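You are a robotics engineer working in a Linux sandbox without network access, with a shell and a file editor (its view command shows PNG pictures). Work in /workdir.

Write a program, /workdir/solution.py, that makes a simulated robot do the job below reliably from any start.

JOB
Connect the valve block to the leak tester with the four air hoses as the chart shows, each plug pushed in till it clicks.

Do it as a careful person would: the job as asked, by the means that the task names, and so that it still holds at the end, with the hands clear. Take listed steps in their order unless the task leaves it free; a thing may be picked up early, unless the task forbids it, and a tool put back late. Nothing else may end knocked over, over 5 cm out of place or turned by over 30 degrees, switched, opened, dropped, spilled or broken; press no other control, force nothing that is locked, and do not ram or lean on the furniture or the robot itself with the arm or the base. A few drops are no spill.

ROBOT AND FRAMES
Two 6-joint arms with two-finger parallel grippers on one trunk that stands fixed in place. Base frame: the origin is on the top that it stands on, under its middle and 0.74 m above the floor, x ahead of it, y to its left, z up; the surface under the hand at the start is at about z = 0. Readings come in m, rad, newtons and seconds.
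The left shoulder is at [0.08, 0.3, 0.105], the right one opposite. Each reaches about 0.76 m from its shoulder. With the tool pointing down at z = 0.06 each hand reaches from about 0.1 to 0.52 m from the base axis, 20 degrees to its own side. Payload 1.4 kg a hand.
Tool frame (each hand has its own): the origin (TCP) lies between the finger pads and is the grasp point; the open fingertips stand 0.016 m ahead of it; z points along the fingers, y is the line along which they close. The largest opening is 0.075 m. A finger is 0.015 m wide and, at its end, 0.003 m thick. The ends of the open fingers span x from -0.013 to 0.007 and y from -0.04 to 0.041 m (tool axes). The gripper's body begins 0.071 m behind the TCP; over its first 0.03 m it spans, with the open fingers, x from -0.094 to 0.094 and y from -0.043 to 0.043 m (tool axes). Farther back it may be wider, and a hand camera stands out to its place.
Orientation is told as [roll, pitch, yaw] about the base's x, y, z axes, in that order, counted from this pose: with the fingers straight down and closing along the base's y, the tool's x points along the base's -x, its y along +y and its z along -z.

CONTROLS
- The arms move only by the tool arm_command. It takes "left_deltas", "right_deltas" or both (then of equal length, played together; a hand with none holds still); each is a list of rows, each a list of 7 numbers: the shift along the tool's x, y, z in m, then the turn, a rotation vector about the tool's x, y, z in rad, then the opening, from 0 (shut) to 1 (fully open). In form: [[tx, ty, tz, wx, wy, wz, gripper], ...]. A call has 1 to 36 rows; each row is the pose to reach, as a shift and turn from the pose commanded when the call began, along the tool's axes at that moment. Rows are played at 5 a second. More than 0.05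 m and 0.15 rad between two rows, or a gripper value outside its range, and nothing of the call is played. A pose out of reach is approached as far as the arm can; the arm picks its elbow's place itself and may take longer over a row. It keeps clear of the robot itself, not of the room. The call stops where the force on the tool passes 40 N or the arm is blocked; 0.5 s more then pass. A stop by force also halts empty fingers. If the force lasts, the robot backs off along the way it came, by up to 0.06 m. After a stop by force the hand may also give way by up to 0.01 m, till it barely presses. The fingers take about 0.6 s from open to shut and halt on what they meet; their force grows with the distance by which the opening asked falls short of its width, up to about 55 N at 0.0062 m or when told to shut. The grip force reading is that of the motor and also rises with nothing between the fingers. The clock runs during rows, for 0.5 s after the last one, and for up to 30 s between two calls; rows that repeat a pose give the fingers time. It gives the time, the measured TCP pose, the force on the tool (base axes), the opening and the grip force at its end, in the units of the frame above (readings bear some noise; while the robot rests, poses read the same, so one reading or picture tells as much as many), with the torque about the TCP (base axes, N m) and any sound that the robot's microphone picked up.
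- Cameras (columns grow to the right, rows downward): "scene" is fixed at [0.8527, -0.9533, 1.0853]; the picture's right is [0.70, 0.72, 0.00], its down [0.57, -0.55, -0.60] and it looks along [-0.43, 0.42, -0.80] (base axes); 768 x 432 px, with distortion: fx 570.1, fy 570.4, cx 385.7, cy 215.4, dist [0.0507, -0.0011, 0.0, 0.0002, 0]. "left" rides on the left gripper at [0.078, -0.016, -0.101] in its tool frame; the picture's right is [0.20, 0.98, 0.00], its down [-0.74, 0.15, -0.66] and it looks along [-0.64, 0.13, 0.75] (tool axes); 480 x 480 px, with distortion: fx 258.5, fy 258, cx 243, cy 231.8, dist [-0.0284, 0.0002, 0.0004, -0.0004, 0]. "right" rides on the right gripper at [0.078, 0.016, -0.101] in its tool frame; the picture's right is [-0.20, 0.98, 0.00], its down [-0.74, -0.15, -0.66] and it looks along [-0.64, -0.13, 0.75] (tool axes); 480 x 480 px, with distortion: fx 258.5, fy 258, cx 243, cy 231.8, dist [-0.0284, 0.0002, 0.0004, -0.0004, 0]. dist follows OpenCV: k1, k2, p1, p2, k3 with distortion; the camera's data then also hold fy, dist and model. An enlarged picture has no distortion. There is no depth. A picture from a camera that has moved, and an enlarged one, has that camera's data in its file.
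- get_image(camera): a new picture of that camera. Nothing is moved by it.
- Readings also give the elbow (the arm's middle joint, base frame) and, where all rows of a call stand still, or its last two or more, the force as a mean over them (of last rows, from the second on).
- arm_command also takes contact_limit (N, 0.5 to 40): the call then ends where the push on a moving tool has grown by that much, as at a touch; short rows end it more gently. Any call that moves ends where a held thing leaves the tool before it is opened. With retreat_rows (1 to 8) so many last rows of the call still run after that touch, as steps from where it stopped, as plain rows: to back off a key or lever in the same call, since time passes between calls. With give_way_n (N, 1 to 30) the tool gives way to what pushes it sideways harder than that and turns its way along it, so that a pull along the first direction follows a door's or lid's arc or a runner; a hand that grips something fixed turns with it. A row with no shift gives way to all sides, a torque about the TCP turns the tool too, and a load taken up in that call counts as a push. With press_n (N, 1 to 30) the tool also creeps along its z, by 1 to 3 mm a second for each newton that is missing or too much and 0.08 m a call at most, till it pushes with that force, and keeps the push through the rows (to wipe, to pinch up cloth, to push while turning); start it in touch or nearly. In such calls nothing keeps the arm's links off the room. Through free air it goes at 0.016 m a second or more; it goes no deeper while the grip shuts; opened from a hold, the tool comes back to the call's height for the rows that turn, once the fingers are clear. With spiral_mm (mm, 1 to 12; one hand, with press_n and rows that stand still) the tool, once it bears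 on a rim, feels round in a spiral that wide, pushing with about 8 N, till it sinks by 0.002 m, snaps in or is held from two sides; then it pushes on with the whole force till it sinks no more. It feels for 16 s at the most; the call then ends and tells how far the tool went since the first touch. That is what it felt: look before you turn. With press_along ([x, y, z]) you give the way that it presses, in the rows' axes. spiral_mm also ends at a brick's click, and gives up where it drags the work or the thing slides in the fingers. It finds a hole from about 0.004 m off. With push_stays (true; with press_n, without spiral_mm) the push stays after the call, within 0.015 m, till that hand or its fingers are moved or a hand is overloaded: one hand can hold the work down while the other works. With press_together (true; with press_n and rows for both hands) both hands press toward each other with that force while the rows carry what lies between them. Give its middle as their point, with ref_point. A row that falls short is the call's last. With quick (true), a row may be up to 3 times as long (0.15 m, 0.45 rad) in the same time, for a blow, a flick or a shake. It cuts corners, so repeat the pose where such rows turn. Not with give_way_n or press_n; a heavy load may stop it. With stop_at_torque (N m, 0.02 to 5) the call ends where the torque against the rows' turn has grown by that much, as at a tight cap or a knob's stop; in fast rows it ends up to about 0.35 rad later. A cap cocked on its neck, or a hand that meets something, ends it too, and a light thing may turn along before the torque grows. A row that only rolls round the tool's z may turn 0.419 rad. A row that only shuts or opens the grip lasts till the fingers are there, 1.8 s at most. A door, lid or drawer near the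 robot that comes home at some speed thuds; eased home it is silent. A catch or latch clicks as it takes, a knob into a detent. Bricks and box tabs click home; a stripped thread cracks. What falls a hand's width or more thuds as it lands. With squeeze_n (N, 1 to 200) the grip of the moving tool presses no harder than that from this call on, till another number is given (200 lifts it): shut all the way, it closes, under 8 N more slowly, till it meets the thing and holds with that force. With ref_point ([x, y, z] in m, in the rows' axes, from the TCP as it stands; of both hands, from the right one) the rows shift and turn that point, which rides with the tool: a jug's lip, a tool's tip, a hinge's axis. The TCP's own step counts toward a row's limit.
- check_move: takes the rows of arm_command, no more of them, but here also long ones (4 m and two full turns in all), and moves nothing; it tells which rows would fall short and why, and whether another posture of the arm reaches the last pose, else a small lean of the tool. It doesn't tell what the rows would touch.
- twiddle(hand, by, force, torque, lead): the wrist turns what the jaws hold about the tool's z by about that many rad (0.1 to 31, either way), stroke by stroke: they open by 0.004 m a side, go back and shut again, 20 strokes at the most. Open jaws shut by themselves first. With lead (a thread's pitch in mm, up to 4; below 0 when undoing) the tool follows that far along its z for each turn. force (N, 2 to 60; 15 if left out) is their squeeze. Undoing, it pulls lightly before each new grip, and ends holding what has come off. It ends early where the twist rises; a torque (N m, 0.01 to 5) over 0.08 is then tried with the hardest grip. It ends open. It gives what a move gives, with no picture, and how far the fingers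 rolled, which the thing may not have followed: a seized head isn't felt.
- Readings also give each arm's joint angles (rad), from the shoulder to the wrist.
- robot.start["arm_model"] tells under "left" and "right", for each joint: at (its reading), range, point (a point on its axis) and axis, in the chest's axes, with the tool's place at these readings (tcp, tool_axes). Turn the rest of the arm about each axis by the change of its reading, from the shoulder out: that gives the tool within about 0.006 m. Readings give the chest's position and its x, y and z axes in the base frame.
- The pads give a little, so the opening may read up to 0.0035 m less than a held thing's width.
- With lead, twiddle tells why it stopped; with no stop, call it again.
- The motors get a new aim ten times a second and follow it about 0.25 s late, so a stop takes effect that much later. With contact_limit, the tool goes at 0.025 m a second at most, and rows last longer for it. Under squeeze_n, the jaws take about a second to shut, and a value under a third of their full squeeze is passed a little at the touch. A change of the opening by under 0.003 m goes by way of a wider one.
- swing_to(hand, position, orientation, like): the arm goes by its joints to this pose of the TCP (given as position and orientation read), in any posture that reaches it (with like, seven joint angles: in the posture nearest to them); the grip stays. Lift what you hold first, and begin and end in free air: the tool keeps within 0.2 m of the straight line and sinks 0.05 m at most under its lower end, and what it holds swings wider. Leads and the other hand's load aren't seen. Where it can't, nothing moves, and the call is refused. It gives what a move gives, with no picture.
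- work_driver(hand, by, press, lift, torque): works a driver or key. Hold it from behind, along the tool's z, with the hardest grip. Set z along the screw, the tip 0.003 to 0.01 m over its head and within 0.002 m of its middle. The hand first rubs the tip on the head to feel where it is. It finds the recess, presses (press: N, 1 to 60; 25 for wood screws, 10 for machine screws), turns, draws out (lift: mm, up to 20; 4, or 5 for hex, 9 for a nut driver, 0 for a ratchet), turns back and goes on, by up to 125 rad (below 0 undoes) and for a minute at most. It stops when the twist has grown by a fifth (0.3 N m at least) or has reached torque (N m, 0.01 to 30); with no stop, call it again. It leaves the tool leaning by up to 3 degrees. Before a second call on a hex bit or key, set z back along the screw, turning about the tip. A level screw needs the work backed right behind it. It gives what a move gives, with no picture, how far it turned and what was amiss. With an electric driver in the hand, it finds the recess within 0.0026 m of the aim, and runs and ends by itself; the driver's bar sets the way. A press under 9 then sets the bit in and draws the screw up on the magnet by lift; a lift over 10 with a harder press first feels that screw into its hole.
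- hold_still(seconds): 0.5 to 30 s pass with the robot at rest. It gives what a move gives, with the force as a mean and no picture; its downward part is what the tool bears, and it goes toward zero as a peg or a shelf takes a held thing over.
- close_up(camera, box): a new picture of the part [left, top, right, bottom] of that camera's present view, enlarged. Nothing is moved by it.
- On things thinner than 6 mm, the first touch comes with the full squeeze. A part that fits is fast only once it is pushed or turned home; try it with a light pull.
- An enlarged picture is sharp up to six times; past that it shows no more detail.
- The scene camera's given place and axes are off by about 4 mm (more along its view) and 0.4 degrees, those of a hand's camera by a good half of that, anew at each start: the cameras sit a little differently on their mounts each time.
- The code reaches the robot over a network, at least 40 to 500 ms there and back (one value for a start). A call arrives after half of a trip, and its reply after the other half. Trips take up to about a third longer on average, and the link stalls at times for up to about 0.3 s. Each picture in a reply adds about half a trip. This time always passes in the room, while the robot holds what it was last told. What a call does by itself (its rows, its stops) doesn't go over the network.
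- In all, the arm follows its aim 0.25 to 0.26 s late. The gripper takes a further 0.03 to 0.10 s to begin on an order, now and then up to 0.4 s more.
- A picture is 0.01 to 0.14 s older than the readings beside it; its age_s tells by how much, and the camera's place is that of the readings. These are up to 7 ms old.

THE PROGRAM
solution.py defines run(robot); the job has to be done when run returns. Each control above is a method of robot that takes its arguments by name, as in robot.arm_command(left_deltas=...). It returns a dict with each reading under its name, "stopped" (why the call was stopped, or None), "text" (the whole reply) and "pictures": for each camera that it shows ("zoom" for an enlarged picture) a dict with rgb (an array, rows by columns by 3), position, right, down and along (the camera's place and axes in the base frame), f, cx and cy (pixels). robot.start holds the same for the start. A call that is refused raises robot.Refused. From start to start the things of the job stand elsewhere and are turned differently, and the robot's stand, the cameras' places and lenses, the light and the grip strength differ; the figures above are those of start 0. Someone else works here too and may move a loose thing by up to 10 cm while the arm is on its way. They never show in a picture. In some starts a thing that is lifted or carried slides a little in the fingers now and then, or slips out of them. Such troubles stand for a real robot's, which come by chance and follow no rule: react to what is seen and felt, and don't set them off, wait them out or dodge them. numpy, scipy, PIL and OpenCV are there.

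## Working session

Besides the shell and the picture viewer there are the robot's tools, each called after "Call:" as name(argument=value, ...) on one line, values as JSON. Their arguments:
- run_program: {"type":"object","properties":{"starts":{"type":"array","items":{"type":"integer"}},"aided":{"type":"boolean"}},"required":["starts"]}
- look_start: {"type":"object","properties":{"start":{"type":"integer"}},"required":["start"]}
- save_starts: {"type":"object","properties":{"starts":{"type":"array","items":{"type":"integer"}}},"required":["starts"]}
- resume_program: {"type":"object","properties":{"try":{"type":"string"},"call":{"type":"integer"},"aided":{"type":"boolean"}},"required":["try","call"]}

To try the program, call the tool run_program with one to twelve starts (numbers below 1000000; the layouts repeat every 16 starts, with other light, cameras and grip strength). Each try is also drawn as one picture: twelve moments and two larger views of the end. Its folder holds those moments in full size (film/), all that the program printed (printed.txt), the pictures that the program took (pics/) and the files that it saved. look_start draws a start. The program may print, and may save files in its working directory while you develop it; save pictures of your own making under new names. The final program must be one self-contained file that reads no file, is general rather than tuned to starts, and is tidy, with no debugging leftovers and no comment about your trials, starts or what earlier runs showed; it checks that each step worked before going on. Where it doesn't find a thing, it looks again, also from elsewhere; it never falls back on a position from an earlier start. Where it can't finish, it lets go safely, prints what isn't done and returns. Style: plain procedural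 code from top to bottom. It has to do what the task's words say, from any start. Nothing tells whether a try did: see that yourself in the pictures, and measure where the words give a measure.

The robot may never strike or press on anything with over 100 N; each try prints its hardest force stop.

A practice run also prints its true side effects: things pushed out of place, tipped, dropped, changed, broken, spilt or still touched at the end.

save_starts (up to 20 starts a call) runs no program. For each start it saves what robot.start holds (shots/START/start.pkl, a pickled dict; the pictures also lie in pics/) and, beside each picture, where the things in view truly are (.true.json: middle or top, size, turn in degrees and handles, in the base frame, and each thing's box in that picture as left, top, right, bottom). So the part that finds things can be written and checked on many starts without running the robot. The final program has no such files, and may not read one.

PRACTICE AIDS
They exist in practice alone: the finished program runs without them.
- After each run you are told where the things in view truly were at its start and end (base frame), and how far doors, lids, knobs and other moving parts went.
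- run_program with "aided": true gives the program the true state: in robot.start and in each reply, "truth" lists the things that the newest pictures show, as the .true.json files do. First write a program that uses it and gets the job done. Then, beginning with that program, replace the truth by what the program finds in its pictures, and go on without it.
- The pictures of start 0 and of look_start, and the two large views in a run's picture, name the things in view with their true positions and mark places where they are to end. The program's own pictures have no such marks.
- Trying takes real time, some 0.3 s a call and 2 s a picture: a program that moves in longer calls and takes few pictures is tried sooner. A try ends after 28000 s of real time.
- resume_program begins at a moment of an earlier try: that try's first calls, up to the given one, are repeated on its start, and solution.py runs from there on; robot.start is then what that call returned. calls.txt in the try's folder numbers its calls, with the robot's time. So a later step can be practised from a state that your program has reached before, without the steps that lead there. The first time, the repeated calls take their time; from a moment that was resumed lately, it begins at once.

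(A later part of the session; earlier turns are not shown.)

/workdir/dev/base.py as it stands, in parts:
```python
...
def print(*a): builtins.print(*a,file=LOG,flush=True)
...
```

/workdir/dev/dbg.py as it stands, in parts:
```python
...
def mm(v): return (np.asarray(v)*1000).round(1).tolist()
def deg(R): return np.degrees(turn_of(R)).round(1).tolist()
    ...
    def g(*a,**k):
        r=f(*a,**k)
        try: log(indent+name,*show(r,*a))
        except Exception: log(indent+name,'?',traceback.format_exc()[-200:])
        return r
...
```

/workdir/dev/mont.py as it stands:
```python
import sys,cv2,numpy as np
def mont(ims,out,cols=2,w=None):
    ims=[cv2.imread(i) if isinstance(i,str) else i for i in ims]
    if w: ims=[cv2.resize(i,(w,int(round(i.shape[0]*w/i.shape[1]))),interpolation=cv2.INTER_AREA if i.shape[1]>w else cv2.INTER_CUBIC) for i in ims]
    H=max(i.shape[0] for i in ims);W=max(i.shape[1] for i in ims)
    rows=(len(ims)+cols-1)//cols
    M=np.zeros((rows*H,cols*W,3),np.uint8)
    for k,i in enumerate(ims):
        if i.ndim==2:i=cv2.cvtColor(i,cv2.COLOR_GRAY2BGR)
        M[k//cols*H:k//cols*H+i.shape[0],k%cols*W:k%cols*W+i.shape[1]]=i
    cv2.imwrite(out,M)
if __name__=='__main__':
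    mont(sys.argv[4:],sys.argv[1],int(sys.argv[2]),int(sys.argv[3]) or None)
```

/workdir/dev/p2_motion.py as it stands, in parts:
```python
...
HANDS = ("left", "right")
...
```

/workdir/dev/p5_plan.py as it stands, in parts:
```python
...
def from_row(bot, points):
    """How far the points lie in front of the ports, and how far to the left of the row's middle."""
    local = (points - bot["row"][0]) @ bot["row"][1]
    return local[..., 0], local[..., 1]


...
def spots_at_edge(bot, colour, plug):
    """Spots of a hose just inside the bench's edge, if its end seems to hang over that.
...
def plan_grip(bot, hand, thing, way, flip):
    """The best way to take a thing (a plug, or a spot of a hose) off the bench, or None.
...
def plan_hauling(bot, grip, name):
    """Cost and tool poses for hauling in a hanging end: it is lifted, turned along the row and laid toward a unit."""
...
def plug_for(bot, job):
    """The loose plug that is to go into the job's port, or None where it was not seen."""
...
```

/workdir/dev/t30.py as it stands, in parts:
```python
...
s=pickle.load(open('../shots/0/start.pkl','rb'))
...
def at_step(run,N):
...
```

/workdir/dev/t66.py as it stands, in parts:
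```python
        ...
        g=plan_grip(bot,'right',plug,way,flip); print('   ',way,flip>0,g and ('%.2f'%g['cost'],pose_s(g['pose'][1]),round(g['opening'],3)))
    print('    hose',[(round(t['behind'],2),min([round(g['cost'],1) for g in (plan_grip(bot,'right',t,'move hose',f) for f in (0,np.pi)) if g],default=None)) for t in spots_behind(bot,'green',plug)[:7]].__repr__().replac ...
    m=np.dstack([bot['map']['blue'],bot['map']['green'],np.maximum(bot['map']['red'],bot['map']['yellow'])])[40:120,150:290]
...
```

Call:
run_program(starts=[234,250,266,282,214,230,193,194,199,200,201,205], aided=true)

```text
start 234: the program ran to its end; ended at 546 s after 514 calls; force stops 0; side effects: none; picture: runs/049_start234/film.png
truly, at the start (base frame, m): blue air hose middle [0.377, -0.304, 0.007]; blue hose plug middle [0.333, -0.606, 0.009], turned -15.0 degrees; blue hose plug middle [0.325, -0.006, 0.008], turned -158.0 degrees; red air hose middle [0.51, -0.355, 0.005]; red hose plug middle [0.464, -0.657, 0.008], turned 173.0 degrees; red hose plug middle [0.542, -0.048, 0.008], turned 179.0 degrees; yellow air hose middle [0.487, -0.433, 0.007]; yellow hose plug middle [0.525, -0.734, 0.008], turned -172.0 degrees; yellow hose plug middle [0.373, -0.16, 0.008], turned 45.0 degrees; green air hose middle [0.44, -0.183, 0.005]; green hose plug middle [0.342, -0.469, 0.008], turned -45.0 degrees; green hose plug middle [0.472, 0.123, 0.008], turned -180.0 degrees; hose chart middle [0.008, -0.667, 0.133], turned 91.0 degrees
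truly, at the end (base frame, m): blue air hose middle [0.468, -0.317, 0.021]; blue hose plug middle [0.325, -0.484, 0.045], turned -91.0 degrees; blue hose plug middle [0.325, -0.162, 0.045], turned 91.0 degrees; red air hose middle [0.466, -0.293, 0.032]; red hose plug middle [0.325, -0.438, 0.045], turned 91.0 degrees; red hose plug middle [0.325, -0.254, 0.045], turned -90.0 degrees; yellow air hose middle [0.472, -0.268, 0.024]; yellow hose plug middle [0.325, -0.392, 0.045], turned 92.0 degrees; yellow hose plug middle [0.325, -0.116, 0.045], turned 90.0 degrees; green air hose middle [0.474, -0.263, 0.025]; green hose plug middle [0.325, -0.346, 0.045], turned 89.0 degrees; green hose plug middle [0.325, -0.208, 0.045], turned -93.0 degrees; hose chart middle [0.008, -0.667, 0.133], turned 91.0 degrees
All four hoses are connected.

start 250: the program ran to its end; ended at 1006 s after 674 calls; force stops 0; side effects: none; picture: runs/049_start250/film.png
truly, at the start (base frame, m): blue air hose middle [0.377, -0.304, 0.007]; blue hose plug middle [0.333, -0.606, 0.009], turned -15.0 degrees; red air hose middle [0.51, -0.355, 0.005]; red hose plug middle [0.464, -0.657, 0.008], turned 173.0 degrees; red hose plug middle [0.542, -0.048, 0.008], turned 179.0 degrees; yellow air hose middle [0.487, -0.433, 0.007]; yellow hose plug middle [0.525, -0.734, 0.008], turned -172.0 degrees; yellow hose plug middle [0.373, -0.16, 0.008], turned 45.0 degrees; green air hose middle [0.44, -0.183, 0.005]; green hose plug middle [0.342, -0.469, 0.008], turned -45.0 degrees; green hose plug middle [0.472, 0.123, 0.008], turned -180.0 degrees; hose chart middle [0.008, -0.667, 0.133], turned 91.0 degrees
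truly, at the end (base frame, m): blue air hose middle [0.439, -0.332, 0.029]; blue hose plug middle [0.325, -0.484, 0.045], turned -89.0 degrees; blue hose plug middle [0.325, -0.161, 0.045], turned 92.0 degrees; red air hose middle [0.447, -0.273, 0.03]; red hose plug middle [0.326, -0.438, 0.045], turned 90.0 degrees; red hose plug middle [0.325, -0.254, 0.045], turned -84.0 degrees; yellow air hose middle [0.419, -0.262, 0.044]; yellow hose plug middle [0.325, -0.392, 0.045], turned -108.0 degrees; yellow hose plug middle [0.325, -0.116, 0.046], turned -89.0 degrees; green air hose middle [0.463, -0.244, 0.04]; green hose plug middle [0.325, -0.346, 0.045], turned -96.0 degrees; green hose plug middle [0.325, -0.209, 0.045], turned -93.0 degrees; hose chart middle [0.008, -0.667, 0.133], turned 91.0 degrees
All four hoses are connected.

start 266: the program ran to its end; ended at 1094 s after 771 calls; force stops 0; side effects: none; picture: runs/049_start266/film.png
truly, at the start (base frame, m): blue air hose middle [0.377, -0.304, 0.007]; blue hose plug middle [0.333, -0.606, 0.009], turned -15.0 degrees; blue hose plug middle [0.325, -0.006, 0.008], turned -158.0 degrees; red air hose middle [0.51, -0.355, 0.005]; red hose plug middle [0.464, -0.657, 0.008], turned 173.0 degrees; red hose plug middle [0.542, -0.048, 0.008], turned 179.0 degrees; yellow air hose middle [0.487, -0.433, 0.007]; yellow hose plug middle [0.525, -0.734, 0.008], turned -172.0 degrees; yellow hose plug middle [0.373, -0.16, 0.008], turned 45.0 degrees; green air hose middle [0.44, -0.183, 0.005]; green hose plug middle [0.342, -0.469, 0.008], turned -45.0 degrees; green hose plug middle [0.472, 0.123, 0.008], turned -180.0 degrees; hose chart middle [0.008, -0.667, 0.133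], turned 91.0 degrees
truly, at the end (base frame, m): blue air hose middle [0.476, -0.276, 0.005]; blue hose plug middle [0.403, -0.553, 0.008], turned 152.0 degrees; blue hose plug middle [0.395, 0.007, 0.008], turned 27.0 degrees; red air hose middle [0.551, -0.204, -0.011]; red hose plug middle [0.695, -0.248, -0.211], turned -149.0 degrees; red hose plug middle [0.325, -0.254, 0.045], turned -91.0 degrees; yellow air hose middle [0.474, -0.239, 0.026]; yellow hose plug middle [0.325, -0.392, 0.045], turned 90.0 degrees; yellow hose plug middle [0.325, -0.116, 0.045], turned -91.0 degrees; green air hose middle [0.468, -0.194, 0.014]; green hose plug middle [0.325, -0.346, 0.045], turned -87.0 degrees; green hose plug middle [0.49, 0.092, 0.008], turned -8.0 degrees; hose chart middle [0.008, -0.667, 0.133], turned 91.0 degrees
Not done: the green hose is not fast in port 2 of the tester.
Not done: the blue hose is not fast in port 3 of the tester.
Not done: the blue hose is not fast in port FILL of the valve.
Not done: the red hose is not fast in port VENT of the valve.

start 282: the program ran to its end; ended at 585 s after 492 calls; force stops 0; side effects: none; picture: runs/049_start282/film.png
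truly, at the start (base frame, m): blue air hose middle [0.377, -0.304, 0.007]; blue hose plug middle [0.333, -0.606, 0.009], turned -15.0 degrees; blue hose plug middle [0.325, -0.006, 0.008], turned -158.0 degrees; red air hose middle [0.51, -0.355, 0.005]; red hose plug middle [0.464, -0.657, 0.008], turned 173.0 degrees; red hose plug middle [0.542, -0.048, 0.008], turned 179.0 degrees; yellow air hose middle [0.487, -0.433, 0.007]; yellow hose plug middle [0.525, -0.734, 0.008], turned -172.0 degrees; yellow hose plug middle [0.373, -0.16, 0.008], turned 45.0 degrees; green air hose middle [0.44, -0.183, 0.005]; green hose plug middle [0.342, -0.469, 0.008], turned -45.0 degrees; green hose plug middle [0.472, 0.123, 0.008], turned -180.0 degrees; hose chart middle [0.008, -0.667, 0.133], turned 91.0 degrees
truly, at the end (base frame, m): blue air hose middle [0.46, -0.317, 0.022]; blue hose plug middle [0.325, -0.484, 0.045], turned 90.0 degrees; blue hose plug middle [0.325, -0.162, 0.045], turned 90.0 degrees; red air hose middle [0.474, -0.304, 0.029]; red hose plug middle [0.325, -0.437, 0.045], turned 91.0 degrees; red hose plug middle [0.325, -0.254, 0.045], turned -90.0 degrees; yellow air hose middle [0.465, -0.261, 0.021]; yellow hose plug middle [0.325, -0.392, 0.045], turned -90.0 degrees; yellow hose plug middle [0.325, -0.116, 0.045], turned -91.0 degrees; green air hose middle [0.469, -0.264, 0.026]; green hose plug middle [0.325, -0.346, 0.045], turned -92.0 degrees; green hose plug middle [0.325, -0.208, 0.045], turned 90.0 degrees; hose chart middle [0.008, -0.667, 0.133], turned 91.0 degrees
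All four hoses are connected.

start 214: the program ran to its end; ended at 455 s after 451 calls; force stops 0; side effects: none; picture: runs/049_start214/film.png
truly, at the start (base frame, m): blue air hose middle [0.461, -0.236, 0.004]; blue hose plug middle [0.441, -0.546, 0.008], turned -180.0 degrees; blue hose plug middle [0.482, 0.073, 0.008], turned -177.0 degrees; red air hose middle [0.566, -0.395, 0.004]; red hose plug middle [0.555, -0.705, 0.008], turned 179.0 degrees; red hose plug middle [0.58, -0.086, 0.008], turned 180.0 degrees; yellow air hose middle [0.383, -0.409, 0.008]; yellow hose plug middle [0.414, -0.717, 0.008], turned -172.0 degrees; yellow hose plug middle [0.374, -0.098, 0.008], turned 1.0 degrees; green air hose middle [0.395, -0.388, 0.004]; green hose plug middle [0.335, -0.691, 0.008], turned 175.0 degrees; green hose plug middle [0.434, -0.08, 0.008], turned -169.0 degrees
truly, at the end (base frame, m): blue air hose middle [0.468, -0.327, 0.02]; blue hose plug middle [0.325, -0.484, 0.045], turned -93.0 degrees; blue hose plug middle [0.325, -0.162, 0.045], turned 90.0 degrees; red air hose middle [0.475, -0.32, 0.023]; red hose plug middle [0.325, -0.438, 0.045], turned -93.0 degrees; red hose plug middle [0.325, -0.254, 0.045], turned -88.0 degrees; yellow air hose middle [0.474, -0.262, 0.027]; yellow hose plug middle [0.325, -0.392, 0.045], turned 90.0 degrees; yellow hose plug middle [0.325, -0.116, 0.045], turned 90.0 degrees; green air hose middle [0.48, -0.299, 0.028]; green hose plug middle [0.325, -0.346, 0.045], turned -89.0 degrees; green hose plug middle [0.325, -0.208, 0.045], turned 90.0 degrees; hose chart middle [0.041, -0.696, 0.133], turned 96.0 degrees
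All four hoses are connected.

start 230: the program ran to its end; ended at 559 s after 430 calls; force stops 0; side effects: none; picture: runs/049_start230/film.png
truly, at the start (base frame, m): blue air hose middle [0.461, -0.236, 0.004]; blue hose plug middle [0.441, -0.546, 0.008], turned -180.0 degrees; blue hose plug middle [0.482, 0.073, 0.008], turned -177.0 degrees; red air hose middle [0.566, -0.395, 0.004]; red hose plug middle [0.555, -0.705, 0.008], turned 179.0 degrees; red hose plug middle [0.58, -0.086, 0.008], turned 180.0 degrees; yellow air hose middle [0.383, -0.409, 0.008]; yellow hose plug middle [0.414, -0.717, 0.008], turned -172.0 degrees; yellow hose plug middle [0.374, -0.098, 0.008], turned 1.0 degrees; green air hose middle [0.395, -0.388, 0.004]; green hose plug middle [0.335, -0.691, 0.008], turned 175.0 degrees; green hose plug middle [0.434, -0.08, 0.008], turned -169.0 degrees
truly, at the end (base frame, m): blue air hose middle [0.468, -0.33, 0.021]; blue hose plug middle [0.325, -0.484, 0.045], turned -91.0 degrees; blue hose plug middle [0.325, -0.162, 0.045], turned 90.0 degrees; red air hose middle [0.474, -0.307, 0.028]; red hose plug middle [0.325, -0.438, 0.045], turned -90.0 degrees; red hose plug middle [0.325, -0.254, 0.045], turned -90.0 degrees; yellow air hose middle [0.473, -0.261, 0.026]; yellow hose plug middle [0.325, -0.392, 0.045], turned 90.0 degrees; yellow hose plug middle [0.325, -0.116, 0.045], turned 90.0 degrees; green air hose middle [0.482, -0.287, 0.029]; green hose plug middle [0.325, -0.346, 0.045], turned -89.0 degrees; green hose plug middle [0.325, -0.208, 0.045], turned 90.0 degrees; hose chart middle [0.041, -0.696, 0.133], turned 96.0 degrees
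All four hoses are connected.

start 193: the program ran to its end; ended at 504 s after 430 calls; force stops 0; side effects: none; picture: runs/049_start193/film.png
truly, at the start (base frame, m): blue air hose middle [0.379, -0.203, 0.004]; blue hose plug middle [0.369, -0.513, 0.008], turned -179.0 degrees; blue hose plug middle [0.391, 0.106, 0.008], turned -177.0 degrees; red air hose middle [0.485, -0.396, 0.005]; red hose plug middle [0.47, -0.703, 0.008], turned -9.0 degrees; red hose plug middle [0.537, -0.092, 0.008], turned -176.0 degrees; yellow air hose middle [0.414, -0.318, 0.004]; yellow hose plug middle [0.412, -0.627, 0.008], turned -164.0 degrees; yellow hose plug middle [0.467, -0.015, 0.008], turned 71.0 degrees; green air hose middle [0.488, -0.28, 0.004]; green hose plug middle [0.534, -0.586, 0.008], turned -173.0 degrees; green hose plug middle [0.444, 0.025, 0.008], turned -77.0 degrees; hose chart middle [-0.016, -0.663, 0.133], turned 85.0 degrees
truly, at the end (base frame, m): blue air hose middle [0.468, -0.319, 0.02]; blue hose plug middle [0.325, -0.484, 0.045], turned -90.0 degrees; blue hose plug middle [0.325, -0.162, 0.045], turned 90.0 degrees; red air hose middle [0.477, -0.323, 0.023]; red hose plug middle [0.325, -0.438, 0.045], turned -91.0 degrees; red hose plug middle [0.325, -0.254, 0.045], turned -88.0 degrees; yellow air hose middle [0.468, -0.285, 0.023]; yellow hose plug middle [0.325, -0.392, 0.045], turned -85.0 degrees; yellow hose plug middle [0.325, -0.116, 0.045], turned 90.0 degrees; green air hose middle [0.483, -0.285, 0.024]; green hose plug middle [0.325, -0.346, 0.045], turned 87.0 degrees; green hose plug middle [0.325, -0.208, 0.045], turned -94.0 degrees
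All four hoses are connected.

start 194: the program ran to its end; ended at 443 s after 434 calls; force stops 0; side effects: none; picture: runs/049_start194/film.png
truly, at the start (base frame, m): blue air hose middle [0.472, -0.346, 0.004]; blue hose plug middle [0.46, -0.655, 0.008], turned -176.0 degrees; blue hose plug middle [0.472, -0.037, 0.008], turned 178.0 degrees; red air hose middle [0.503, -0.198, 0.005]; red hose plug middle [0.424, -0.498, 0.008], turned 139.0 degrees; red hose plug middle [0.53, 0.108, 0.008], turned -165.0 degrees; yellow air hose middle [0.381, -0.268, 0.004]; yellow hose plug middle [0.398, -0.577, 0.008], turned -173.0 degrees; yellow hose plug middle [0.362, 0.042, 0.008], turned -173.0 degrees; green air hose middle [0.535, -0.135, 0.005]; green hose plug middle [0.579, -0.438, 0.008], turned -171.0 degrees; green hose plug middle [0.418, 0.148, 0.008], turned 19.0 degrees; hose chart middle [-0.011, -0.711, 0.133], turned 94.0 degrees
truly, at the end (base frame, m): blue air hose middle [0.467, -0.311, 0.03]; blue hose plug middle [0.325, -0.484, 0.045], turned 90.0 degrees; blue hose plug middle [0.325, -0.162, 0.045], turned 90.0 degrees; red air hose middle [0.475, -0.32, 0.023]; red hose plug middle [0.325, -0.438, 0.045], turned -92.0 degrees; red hose plug middle [0.325, -0.254, 0.045], turned -86.0 degrees; yellow air hose middle [0.473, -0.273, 0.023]; yellow hose plug middle [0.325, -0.392, 0.045], turned 90.0 degrees; yellow hose plug middle [0.325, -0.116, 0.045], turned 90.0 degrees; green air hose middle [0.479, -0.292, 0.022]; green hose plug middle [0.325, -0.346, 0.045], turned 95.0 degrees; green hose plug middle [0.325, -0.208, 0.045], turned 89.0 degrees
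All four hoses are connected.

start 199: the program ran to its end; ended at 725 s after 498 calls; force stops 0; side effects: none; picture: runs/049_start199/film.png
truly, at the start (base frame, m): blue air hose middle [0.351, -0.221, 0.006]; blue hose plug middle [0.343, -0.531, 0.008], turned -178.0 degrees; blue hose plug middle [0.38, 0.088, 0.008], turned -3.0 degrees; red air hose middle [0.578, -0.302, 0.004]; red hose plug middle [0.559, -0.612, 0.008], turned 178.0 degrees; red hose plug middle [0.6, 0.007, 0.008], turned 178.0 degrees; yellow air hose middle [0.388, -0.323, 0.004]; yellow hose plug middle [0.398, -0.631, 0.008], turned -168.0 degrees; yellow hose plug middle [0.335, -0.019, 0.008], turned -103.0 degrees; green air hose middle [0.474, -0.171, 0.004]; green hose plug middle [0.489, -0.48, 0.008], turned -173.0 degrees; green hose plug middle [0.458, 0.139, 0.008], turned -171.0 degrees; hose chart middle [0.048, -0.713, 0.133], turned 93.0 degrees
truly, at the end (base frame, m): blue air hose middle [0.466, -0.305, 0.025]; blue hose plug middle [0.325, -0.484, 0.045], turned 91.0 degrees; blue hose plug middle [0.325, -0.162, 0.045], turned 90.0 degrees; red air hose middle [0.476, -0.312, 0.024]; red hose plug middle [0.325, -0.438, 0.045], turned -94.0 degrees; red hose plug middle [0.325, -0.254, 0.045], turned -84.0 degrees; yellow air hose middle [0.468, -0.261, 0.023]; yellow hose plug middle [0.325, -0.392, 0.045], turned -78.0 degrees; yellow hose plug middle [0.325, -0.116, 0.045], turned 92.0 degrees; green air hose middle [0.484, -0.279, 0.026]; green hose plug middle [0.325, -0.346, 0.045], turned -92.0 degrees; green hose plug middle [0.325, -0.208, 0.045], turned 90.0 degrees
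All four hoses are connected.

start 200: the program ran to its end; ended at 557 s after 454 calls; force stops 0; side effects: none; picture: runs/049_start200/film.png
truly, at the start (base frame, m): blue air hose middle [0.459, -0.336, 0.005]; blue hose plug middle [0.483, -0.644, 0.008], turned -145.0 degrees; blue hose plug middle [0.465, -0.029, 0.008], turned -179.0 degrees; red air hose middle [0.489, -0.4, 0.005]; red hose plug middle [0.444, -0.705, 0.008], turned 174.0 degrees; red hose plug middle [0.562, -0.101, 0.008], turned -14.0 degrees; yellow air hose middle [0.394, -0.303, 0.004]; yellow hose plug middle [0.388, -0.613, 0.008], turned -177.0 degrees; yellow hose plug middle [0.398, 0.007, 0.008], turned -178.0 degrees; green air hose middle [0.448, -0.338, 0.007]; green hose plug middle [0.427, -0.647, 0.008], turned -3.0 degrees; green hose plug middle [0.502, -0.038, 0.008], turned 150.0 degrees; hose chart middle [-0.009, -0.639, 0.133], turned 79.0 degrees
truly, at the end (base frame, m): blue air hose middle [0.469, -0.323, 0.022]; blue hose plug middle [0.325, -0.484, 0.045], turned 91.0 degrees; blue hose plug middle [0.325, -0.162, 0.045], turned 90.0 degrees; red air hose middle [0.476, -0.327, 0.024]; red hose plug middle [0.325, -0.438, 0.045], turned 100.0 degrees; red hose plug middle [0.325, -0.254, 0.045], turned -82.0 degrees; yellow air hose middle [0.469, -0.281, 0.023]; yellow hose plug middle [0.325, -0.392, 0.045], turned 89.0 degrees; yellow hose plug middle [0.325, -0.116, 0.045], turned 89.0 degrees; green air hose middle [0.48, -0.297, 0.029]; green hose plug middle [0.325, -0.346, 0.045], turned -89.0 degrees; green hose plug middle [0.325, -0.208, 0.045], turned 91.0 degrees; hose chart middle [-0.009, -0.639, 0.133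], turned 79.0 degrees
All four hoses are connected.

start 201: the program ran to its end; ended at 442 s after 467 calls; force stops 0; side effects: none; picture: runs/049_start201/film.png
truly, at the start (base frame, m): blue air hose middle [0.441, -0.313, 0.005]; blue hose plug middle [0.435, -0.622, 0.008], turned -176.0 degrees; blue hose plug middle [0.471, -0.008, 0.008], turned 79.0 degrees; red air hose middle [0.44, -0.245, 0.007]; red hose plug middle [0.463, -0.551, 0.008], turned 77.0 degrees; red hose plug middle [0.461, 0.063, 0.008], turned -179.0 degrees; yellow air hose middle [0.38, -0.274, 0.004]; yellow hose plug middle [0.35, -0.582, 0.008], turned 178.0 degrees; green air hose middle [0.512, -0.337, 0.004]; green hose plug middle [0.475, -0.645, 0.008], turned 178.0 degrees; green hose plug middle [0.549, -0.029, 0.008], turned -180.0 degrees
truly, at the end (base frame, m): blue air hose middle [0.462, -0.34, 0.02]; blue hose plug middle [0.325, -0.484, 0.045], turned 89.0 degrees; blue hose plug middle [0.325, -0.162, 0.045], turned 92.0 degrees; red air hose middle [0.435, -0.266, 0.028]; red hose plug middle [0.325, -0.438, 0.045], turned -92.0 degrees; red hose plug middle [0.325, -0.254, 0.045], turned -101.0 degrees; yellow air hose middle [0.467, -0.286, 0.023]; yellow hose plug middle [0.325, -0.392, 0.045], turned 90.0 degrees; yellow hose plug middle [0.325, -0.116, 0.045], turned 88.0 degrees; green air hose middle [0.482, -0.289, 0.022]; green hose plug middle [0.325, -0.346, 0.045], turned 90.0 degrees; green hose plug middle [0.325, -0.208, 0.045], turned -88.0 degrees
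All four hoses are connected.

start 205: the program ran to its end; ended at 621 s after 616 calls; force stops 0; side effects: none; picture: runs/049_start205/film.png
truly, at the start (base frame, m): blue air hose middle [0.384, -0.198, 0.004]; blue hose plug middle [0.444, -0.498, 0.008], turned -172.0 degrees; blue hose plug middle [0.324, 0.103, 0.008], turned -167.0 degrees; red air hose middle [0.568, -0.38, 0.004]; red hose plug middle [0.552, -0.69, 0.008], turned 178.0 degrees; red hose plug middle [0.586, -0.071, 0.008], turned 179.0 degrees; yellow air hose middle [0.366, -0.277, 0.006]; yellow hose plug middle [0.441, -0.577, 0.008], turned 91.0 degrees; yellow hose plug middle [0.318, 0.028, 0.009], turned 93.0 degrees; green air hose middle [0.385, -0.377, 0.006]; green hose plug middle [0.356, -0.684, 0.009], turned 89.0 degrees; green hose plug middle [0.477, -0.084, 0.008], turned 8.0 degrees; hose chart middle [0.125, -0.701, 0.133], turned 105.0 degrees
truly, at the end (base frame, m): blue air hose middle [0.47, -0.316, 0.023]; blue hose plug middle [0.325, -0.484, 0.045], turned -91.0 degrees; blue hose plug middle [0.325, -0.162, 0.045], turned 89.0 degrees; red air hose middle [0.461, -0.332, 0.042]; red hose plug middle [0.325, -0.438, 0.044], turned -89.0 degrees; red hose plug middle [0.325, -0.254, 0.044], turned -89.0 degrees; yellow air hose middle [0.451, -0.285, 0.021]; yellow hose plug middle [0.325, -0.392, 0.045], turned 91.0 degrees; yellow hose plug middle [0.325, -0.116, 0.045], turned -91.0 degrees; green air hose middle [0.474, -0.301, 0.029]; green hose plug middle [0.325, -0.347, 0.045], turned 91.0 degrees; green hose plug middle [0.325, -0.208, 0.045], turned 92.0 degrees; hose chart middle [0.125, -0.701, 0.133], turned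 105.0 degrees
All four hoses are connected.
```

```bash
cd /workdir/dev; ./st.sh 049_start266 049_start250 049_start205 | cut -c1-140;  python3 top.py 049_start266 3 4 5 6 7 8 9 10 12 14 18 23
```

```text
== 049_start266
   {clearing for (red,)}
 1 v4 g plug r c1.12 (353,-462,244) b00 [234 20 10]>427,-534,240,20,0 g OK t=60 =34
 2 t1 r plug l c1.56 (547,-47,81) b00 [81 -30 20]>299,76,140,-30,0 g OK t=91 =53
 3 t1 r in r c0.37 (309,75,141) b00 [131 3 10]>10 g P OK t=148 =96
 4 v3 y in r c2.36 (566,-594,276) b00 [261 3 -20]>-12 g P OK t=204 =141
 5 v2 r hose r c6.42 (611,-181,-33) b30 [186 -35 10]>514,-359,80,-21,18 g OK t=244 =166
 6 v2 r hose r c4.83 (612,-303,-55) b30 [115 -30 10]>550,-393,60,-16,36 g OK t=282 =189
 7 t4 y in r c2.67 (471,-201,124) b00 [124 3 5]>17 g P OK t=339 =233
 8 v2 r hose r c3.92 (550,-131,-37) b38 [103 25 10]>414,-152,100,11,18 nosight FAIL t=354 =243
 9 v2 r hose r c3.91 (550,-131,-37) b38 [103 25 10]>414,-152,100,11,18 nosight FAIL t=370 =253
10 v2 r hose r c4.04 (550,-130,-37) b38 [103 25 10]>414,-152,100,11,18 nosight FAIL t=386 =263
11 v2 r hose r c4.03 (550,-130,-37) b38 [103 25 10]>414,-152,100,11,18 nosight FAIL t=401 =273
12 v2 r hose r c4.02 (550,-130,-37) b38 [103 25 10]>414,-152,100,11,18 nosight FAIL t=578 =400
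13 v2 r hose r c3.91 (550,-131,-37) b38 [103 25 10]>414,-152,100,11,18 nosight FAIL t=594 =410
14 v2 r hose r c4.02 (550,-130,-37) b38 [103 25 10]>414,-152,100,11,18 nosight FAIL t=609 =420
15 v2 r hose r c4.03 (550,-130,-37) b38 [103 25 10]>414,-152,100,11,18 nosight FAIL t=625 =430
16 v2 r hose r c4.02 (550,-130,-37) b38 [103 25 10]>414,-152,100,11,18 nosight FAIL t=800 =557
17 v2 r hose r c4.04 (550,-130,-37) b38 [103 25 10]>414,-152,100,11,18 nosight FAIL t=815 =567
18 v2 r hose r c4.03 (550,-130,-37) b38 [103 25 10]>414,-152,100,11,18 nosight FAIL t=831 =577
19 v2 r hose r c4.04 (550,-130,-37) b38 [103 25 10]>414,-152,100,11,18 nosight FAIL t=846 =587
20 v4 g in r c3.60 (422,-528,261) b00 [236 3 0]>-10 g P OK t=1060 =746
21 v2 r hose r c3.99 (550,-130,-37) b38 [103 25 10]>455,-170,100,25,18 nosight FAIL t=1075 =756
22 v2 r hose r c4.59 (550,-130,-35) b38 [105 25 10]>455,-170,100,25,18 nosight FAIL t=1090 =766
== 049_start250
   {clearing for (red,)}
 1 v4 g plug r c1.43 (347,-487,244) b00 [234 20 10]>423,-557,240,20,0 g OK t=65 =37
 2 t1 r plug l c1.87 (543,-75,81) b00 [91 -30 20]>274,22,140,-30,0 g {stopped in row 4 (left hand): the held t} OK t=100 =59
 3 t1 r in r c0.24 (295,18,115) b00 [121 3 0]>5 g P OK t=160 =102
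 4 v3 y plug r c1.54 (542,-661,279) b00 [99 -30 20]>360,-678,40,-30,18 g OK t=199 =125
 5 v2 r in r c1.31 (528,-552,290) b00 [266 3 -10]>-12 g g P OK t=274 =180
 6 v4 g in r c2.70 (430,-522,285) b00 [270 3 10]>-12 g P OK t=336 =225
 7 t3 b in l c0.12 (345,12,96) b00 [91 3 5]>-37 g g g P OK t=425 =289
 8 v1 b in r c0.10 (413,-545,241) b00 [242 3 5]>-12 g nolabel P OK t=490 =338
 9 t2 g plug l c0.34 (458,107,86) b00 [86 -5 -0]>277,19,120,-5,0 g OK t=525 =361
10 t2 g in r c0.18 (258,22,133) b00 [133 3 0]>12 g P OK t=585 =404
11 v3 y in r c0.10 (442,-637,239) b00 [245 3 -5]>-12 g P OK t=650 =454
12 t4 y hose r c0.39 (470,-242,151) b15 [151 -15 10]>407,-31,140,-15,18 g OK t=714 =488
13 t4 y hose r c0.00 (455,-347,-175) b26 [185 0 0]>466,-181,120,0,18 nosight FAIL t=730 =498
14 t4 y hose r c0.02 (494,-341,-158) b30 [201 -5 0]>466,-215,120,-5,18 g OK t=773 =520
15 t4 y plug r c0.93 (386,-303,245) b00 [86 0 -10]>278,-686,40,0,0 g OK t=830 =551
16 t4 y plug r c0.02 (445,-520,315) b00 [135 -5 0]>394,50,240,-34,0 g OK t=873 =574
17 t4 y in l c0.20 (374,23,84) b00 [84 3 5]>-32 g P OK t=937 =621
== 049_start205
 1 t1 r hose r c0.73 (590,-150,92) b08 [83 20 10]>344,36,140,-9,18 g OK t=58 =40
 2 v2 r in r c0.23 (519,-460,281) b00 [271 3 -5]>-12 g P OK t=100 =84
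 3 t1 r in r c5.27 (317,75,115) b00 [126 3 10]>12 g g P OK t=151 =136
 4 v1 b in r c0.50 (446,-493,274) b00 [264 3 5]>-12 g P OK t=191 =179
 5 t2 g plug l c0.91 (476,-81,69) b00 [69 -10 20]>282,92,160,-10,-0 g OK t=218 =200
 6 t2 g in r c0.87 (308,122,115) b00 [126 3 15]>17 g P OK t=265 =250
 7 t3 b in l c2.98 (343,25,114) b00 [134 3 0]>-37 g P OK t=306 =293
 8 v4 g hose r c0.25 (573,-277,284) b33 [284 -5 -10]>520,-339,240,-5,-18 g OK t=450 =433
 9 v3 y in r c0.98 (442,-571,281) b00 [256 3 0]>-12 g P OK t=494 =480
10 t4 y in l c1.24 (333,14,94) b00 [119 3 -5]>-29 g g P OK t=547 =541
11 v4 g plug r c0.98 (364,-519,219) b00 [39 5 -10]>395,-570,40,5,0 g OK t=579 =566
12 v4 g in r c0.14 (398,-560,221) b00 [216 3 0]>-10 g P OK t=619 =611
```

View /workdir/view/a.png

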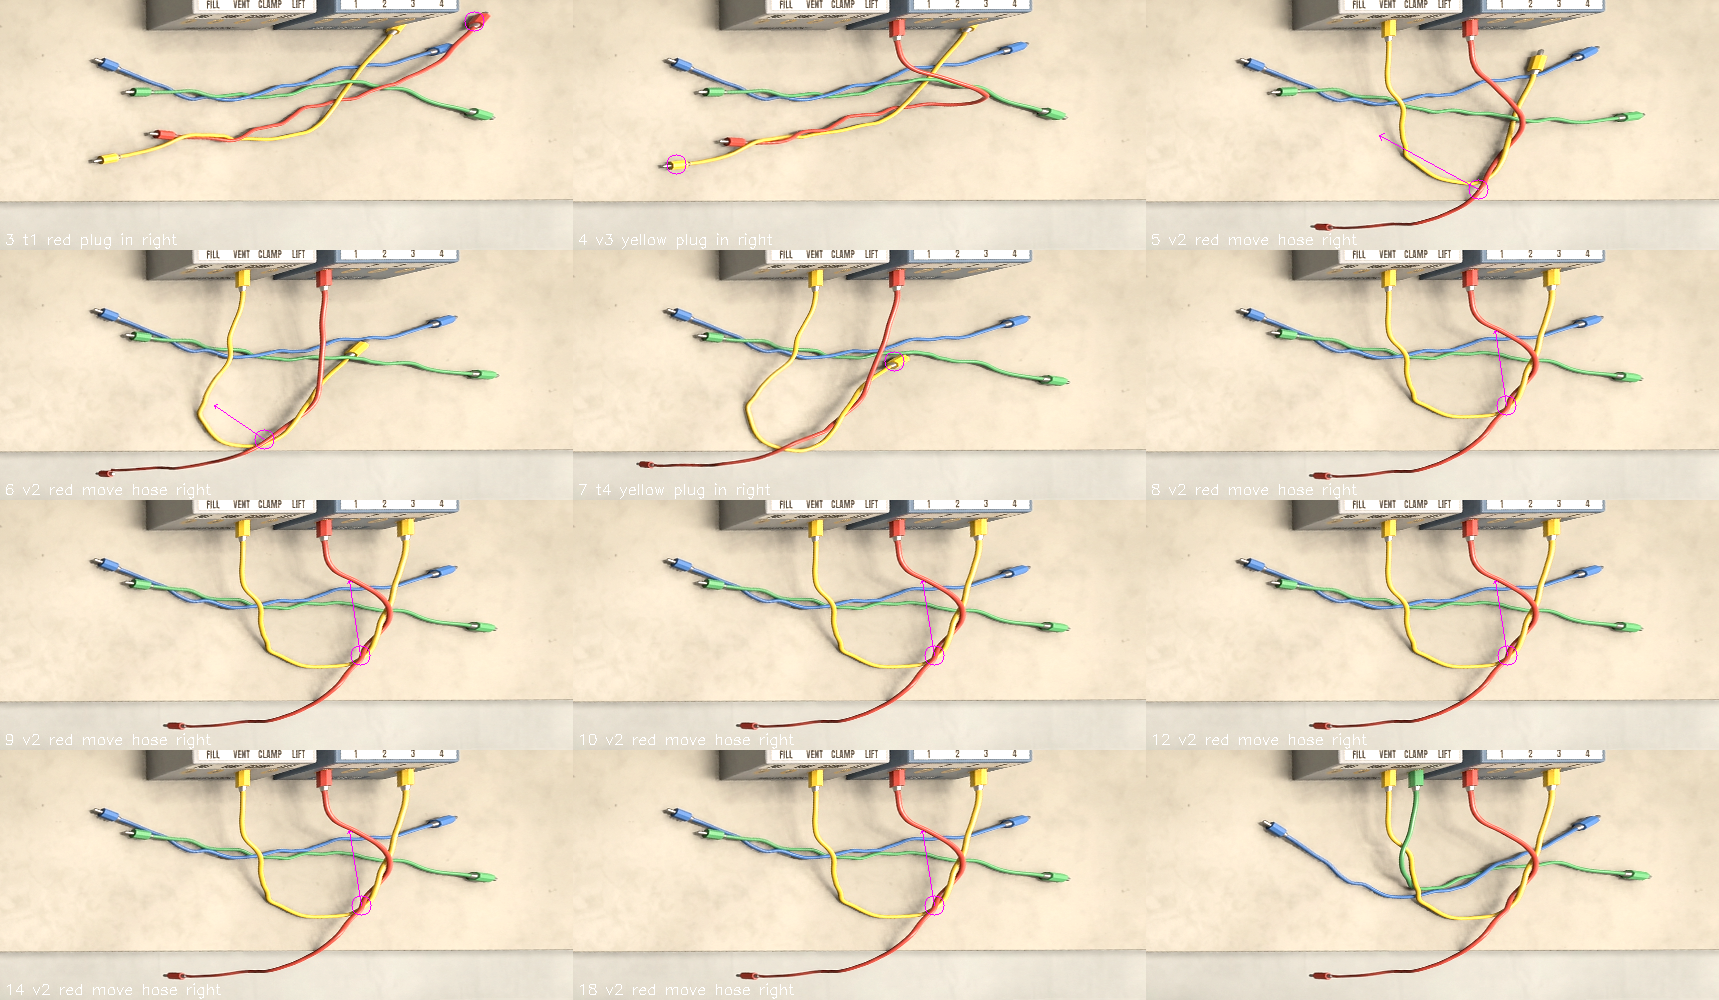

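```bash
cd /workdir/dev; cat t30.py; cat lib.py; grep "^survey scene" ../runs/049_start266/log.txt | sed -n 5,9p | cut -c1-200; ./step.sh 049_start266 8 1 | cut -c1-200;  ./step.sh 049_start250 2 2 | cut -c1-330 | tail -14
```

```text
from lib import *
# replan offline at a step of a run: t30.py run picname(s) ; uses saved scene pictures
import re,lib
s=pickle.load(open('../shots/0/start.pkl','rb'))
class R: start=s
JOBS=[('tester',0,'red'),('tester',1,'green'),('tester',2,'blue'),('tester',3,'yellow'),('valve',0,'blue'),('valve',1,'red'),('valve',2,'yellow'),('valve',3,'green')]
def pose_s(R): return np.degrees(Rotation.from_matrix(R@TOOL_DOWN).as_euler('ZXY'))[[0,2,1]].__add__([180,0,0]).round().tolist()
def at_step(run,N):
    pics=[]; n=0
    for l in open('../runs/%s/log.txt'%run):
        m=re.match(r'\s+#(\d+) pic (\S+_sz?) ',l)
        if m: pics.append(m.group(2))
        if l.startswith(('plan_step ((','final')):
            n+=1
            if n==N: break
    ds=[load('../runs/%s/%s'%(run,p)) for p in pics[-3:]]; bot=make_bot(R); d=ds[0]; bot.update(row=d['row'],chart=d['chart'],done=dict(d['done']))
    for h in HANDS: bot['arm'][h]['at']=d.get('at',{h:UPRIGHT})[h]
    it=iter([dict(x['pic'],position=x['pic']['position']+x['shift']) for x in ds]); lib.look=lambda *a:next(it); survey(bot,'scene'); return bot
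def replan(bot):
    lib.viewpoints=lambda b:['scene']; keep=lib.survey; lib.survey=lambda *a:None
    r=next_step(bot,[j for j in JOBS if j[:2] not in bot['done']]); lib.survey=keep; return r
def show(r): print(r and (r[:2],r[2]['hand'],'%.2f'%r[2]['cost'],mm(r[2]['thing']['centre'][:2]),round(np.degrees(r[2]['thing']['heading'])),pose_s(r[2]['pose'][1]),np.degrees(r[3]).round() if r[1]=='plug in' else [(mm(p[0]),pose_s(p[1])) for p in r[3]]))
if __name__=='__main__':
  for a in sys.argv[1:]:
    run,N,*drop=a.split(':'); bot=at_step(run,int(N))
    for k in drop: bot['done'].pop(('tester',int(k)-1))
    t=time.time(); show(replan(bot)); print('   %.1fs'%(time.time()-t))
import os,pickle,glob,json,sys,time
D='/workdir/dev/'
for _f in ('p1_geom','p2_motion','p0_labels','p3_vision','p4_scene','p5_plan','p6_job'):
    if os.path.exists(D+_f+'.py'): exec(compile(open(D+_f+'.py').read(),_f,'exec'))
from mont import mont
def load(f):
    f=os.path.splitext(f)[0]; d=pickle.load(open(f+'.pkl','rb'))
    if 'rgb' not in d['pic']: d['pic']['rgb']=cv2.imread(f+'.png')[:,:,::-1].copy()
    return d
def tool_of(d,h='right'): return read_pose(d['read'],h)
def dots(im,uv,c=(0,0,255),r=1):
    for u in np.reshape(uv,(-1,2)):
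        if np.all(np.abs(u)<5000): cv2.circle(im,tuple(np.round(u*16).astype(int).tolist()),int(r*16),c,-1,cv2.LINE_AA,4)
def bgr(p): return p['rgb'][:,:,::-1].copy()
def fake_zoom(pic,box):
    w,h=pic['rgb'].shape[1::-1]; s=min(w/(box[2]-box[0]),h/(box[3]-box[1]),6); c=np.array([box[0]+box[2],box[1]+box[3]])/2
    z={k:pic[k] for k in('position','right','down','along')}; z['f']=pic['f']*s; z['cx']=w/2-(c[0]-pic['cx'])*s; z['cy']=h/2-(c[1]-pic['cy'])*s
    u,v=np.meshgrid(np.arange(w),np.arange(h)); rays=np.stack([(u-z['cx'])/z['f'],(v-z['cy'])/z['f'],0*u+1.],-1)@camera_axes(pic).T+pic['position']
    return z,rays
def replay(full0,zooms):
    def look(bot,camera,box=None):
        bot['picture']=full=dict(full0,position=full0['position']+bot['scene shift'])
        if box is None: return full
        z,rays=fake_zoom(full0,box); z['rgb']=sample(full0['rgb'],project(full0,rays))
        for p in sorted(zooms,key=lambda p:p['f']):
            uv=project(p,rays); m=in_view(p,uv); z['rgb'][m]=sample(p['rgb'],uv)[m]
        return dict(z,position=full['position'])
    globals()['look']=look

def mm(v): return (np.asarray(v)*1000).round(1).tolist()
def deg(R): return np.degrees(turn_of(R)).round(1).tolist()
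survey scene r(678,-460,270,0.76) y(384,-81,165,0.94) g(434,-524,272,0.86) g(479,83,98,0.85) b(366,4,115,0.86) b(387,-585,249,0.85) r<y y<rg g<ry b<ryg
survey scene r(670,-587,279,0.70) y(448,-142,137,0.78) g(425,-525,261,0.86) g(493,83,86,0.85) b(399,9,107,0.88) b(386,-585,249,0.85) r<y y<rg g<ryb b<ryg
survey scene r(656,-646,270,0.71) y(471,-201,124,0.92) g(427,-526,263,0.87) g(504,78,81,0.83) b(399,9,107,0.88) b(386,-585,249,0.85) r<y y<r g<ryb b<ryg
survey scene r(676,-463,270,0.76) g(498,80,81,0.84) g(421,-527,261,0.83) b(399,9,107,0.88) b(387,-585,249,0.86) r<y g<ry b<ryg
survey scene r(676,-463,270,0.76) g(498,80,81,0.84) g(421,-527,261,0.83) b(399,9,107,0.88) b(387,-585,249,0.86) r<y g<ry b<ryg
plan_step (((valve,1,red),move hose),right,cost 3.92 op 0.040,red [549.5,-130.7] -37 deg 0.00 b0.38,R(h,p,r)=[103.0,25.0,10.0],-> [414.5,-151.8,57.0] R(h,p,r)=[100.0,11.0
    #239 t=346.9 (3s) arm_c r n=13 [540.9,-148.5,68.3] F [-5.9,-0.2,-2.6] op 0.0398
  095_r sight None (true,b,[392.0,10.0,8.0],90)
 take False
    #241 t=349.1 (2s) arm_c r n=1 [539.0,-146.8,71.2] F [-1.5,-1.2,-0.7] op 0.0485
 put_back None
    #242 t=350.8 (1s) arm_c r n=4 [540.7,-147.4,125.8] F [-5.5,-0.1,-2.6] op 0.0485
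    #243 t=354.5 (3s) arm_c r n=13 [224.9,-296.6,202.8] F [-0.6,-0.8,1.1] op 0.0485
do_step False t=354 real=764 call=243
    #53 t=90.2 (9s) arm_c l n=8 [271.7,25.7,65.4] F [0.8,-1.7,0.3] op 0.0145
    travel True
    #54 t=92.1 (7s) arm_c l n=4 [270.0,29.0,23.8] F [0.5,1.1,-0.1] op 0.0001 [stopped in row 4 (left hand): the held thing left the tool; the commanded pose is now the me
!!  [stopped in row 4 (left hand): the held thing left the tool; the commanded pose is now the measured one]
    #55 t=93.2 (1s) swing l n=0 [270.2,29.3,23.6] F [0.3,0.8,-0.3] op 0.0001
    #56 t=94.4 (1s) swing r n=0 [217.4,-316.8,198.8] F [0.9,-0.2,0.0] op 0.0269
      nudge miss [-4.4,6.9,-9.2] [1.0,1.3,0.0] dq [1,42,134,-179,20,51] trail [1,-1,1,-2,0,-1] q [0.9,0.04,2.23,0.43,1.67,0.17]
    #57 t=95.7 (2s) arm_c l n=1 [270.1,28.8,23.8] F [0.3,-0.5,1.6] op 0.027
 lay_down None
    #58 t=97.5 (6s) arm_c l n=4 [270.4,29.4,80.7] F [0.1,-0.3,-2.2] op 0.027
      nudge miss [0.4,0.6,6.9] [-0.9,-0.8,-0.1] dq [-2,-93,-136,208,0,-3] trail [3,-19,-18,18,3,1] q [0.9,-0.05,2.09,0.64,1.67,0.16]
    #59 t=100.5 (2s) arm_c l n=8 [243.6,295.4,198.2] F [-0.3,-0.8,-2.3] op 0.027
    travel True
do_step True t=100 real=186 call=59
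```

```bash
cd /workdir/dev; cat > t67.py <<'P'
from t30 import *
for N in (5,6,7,8):
    bot=at_step('049_start266',N); job=('valve',1,'red'); plug=plug_for(bot,job)
    print(N,mm(bot['row'][0]),deg(bot['row'][1]),'plug',plug and (plug['score'],mm(from_row(bot,plug['centre']))))
    for p in (plug,None):
        S=spots_at_edge(bot,'red',p); print('  ',[(mm(s['centre']),round(np.degrees(s['heading'])),[ (g:=plan_grip(bot,h,s,'haul',f)) and (round(g['cost'],1),(t:=plan_hauling(bot,g,'valve')) and round(t[0],1)) for h in HANDS for f in (0,np.pi)]) for s in S])
P
python3 t67.py | sed 's/np.float64//g'
```

```text
5 [322.2, -299.8, 45.0] [0.0, 0.0, 0.3] plug (0.7573702931404114, [355.4, -162.5])
   []
   []
6 [322.2, -299.8, 45.0] [0.0, 0.0, 0.3] plug (0.7020672559738159, [346.6, -289.2])
   []
   []
7 [322.2, -299.8, 45.0] [0.0, 0.0, 0.3] plug (0.712153971195221, [333.0, -348.0])
   []
   []
8 [322.2, -299.8, 45.0] [0.0, 0.0, 0.3] plug (0.757484495639801, [353.2, -165.1])
   []
   []
```

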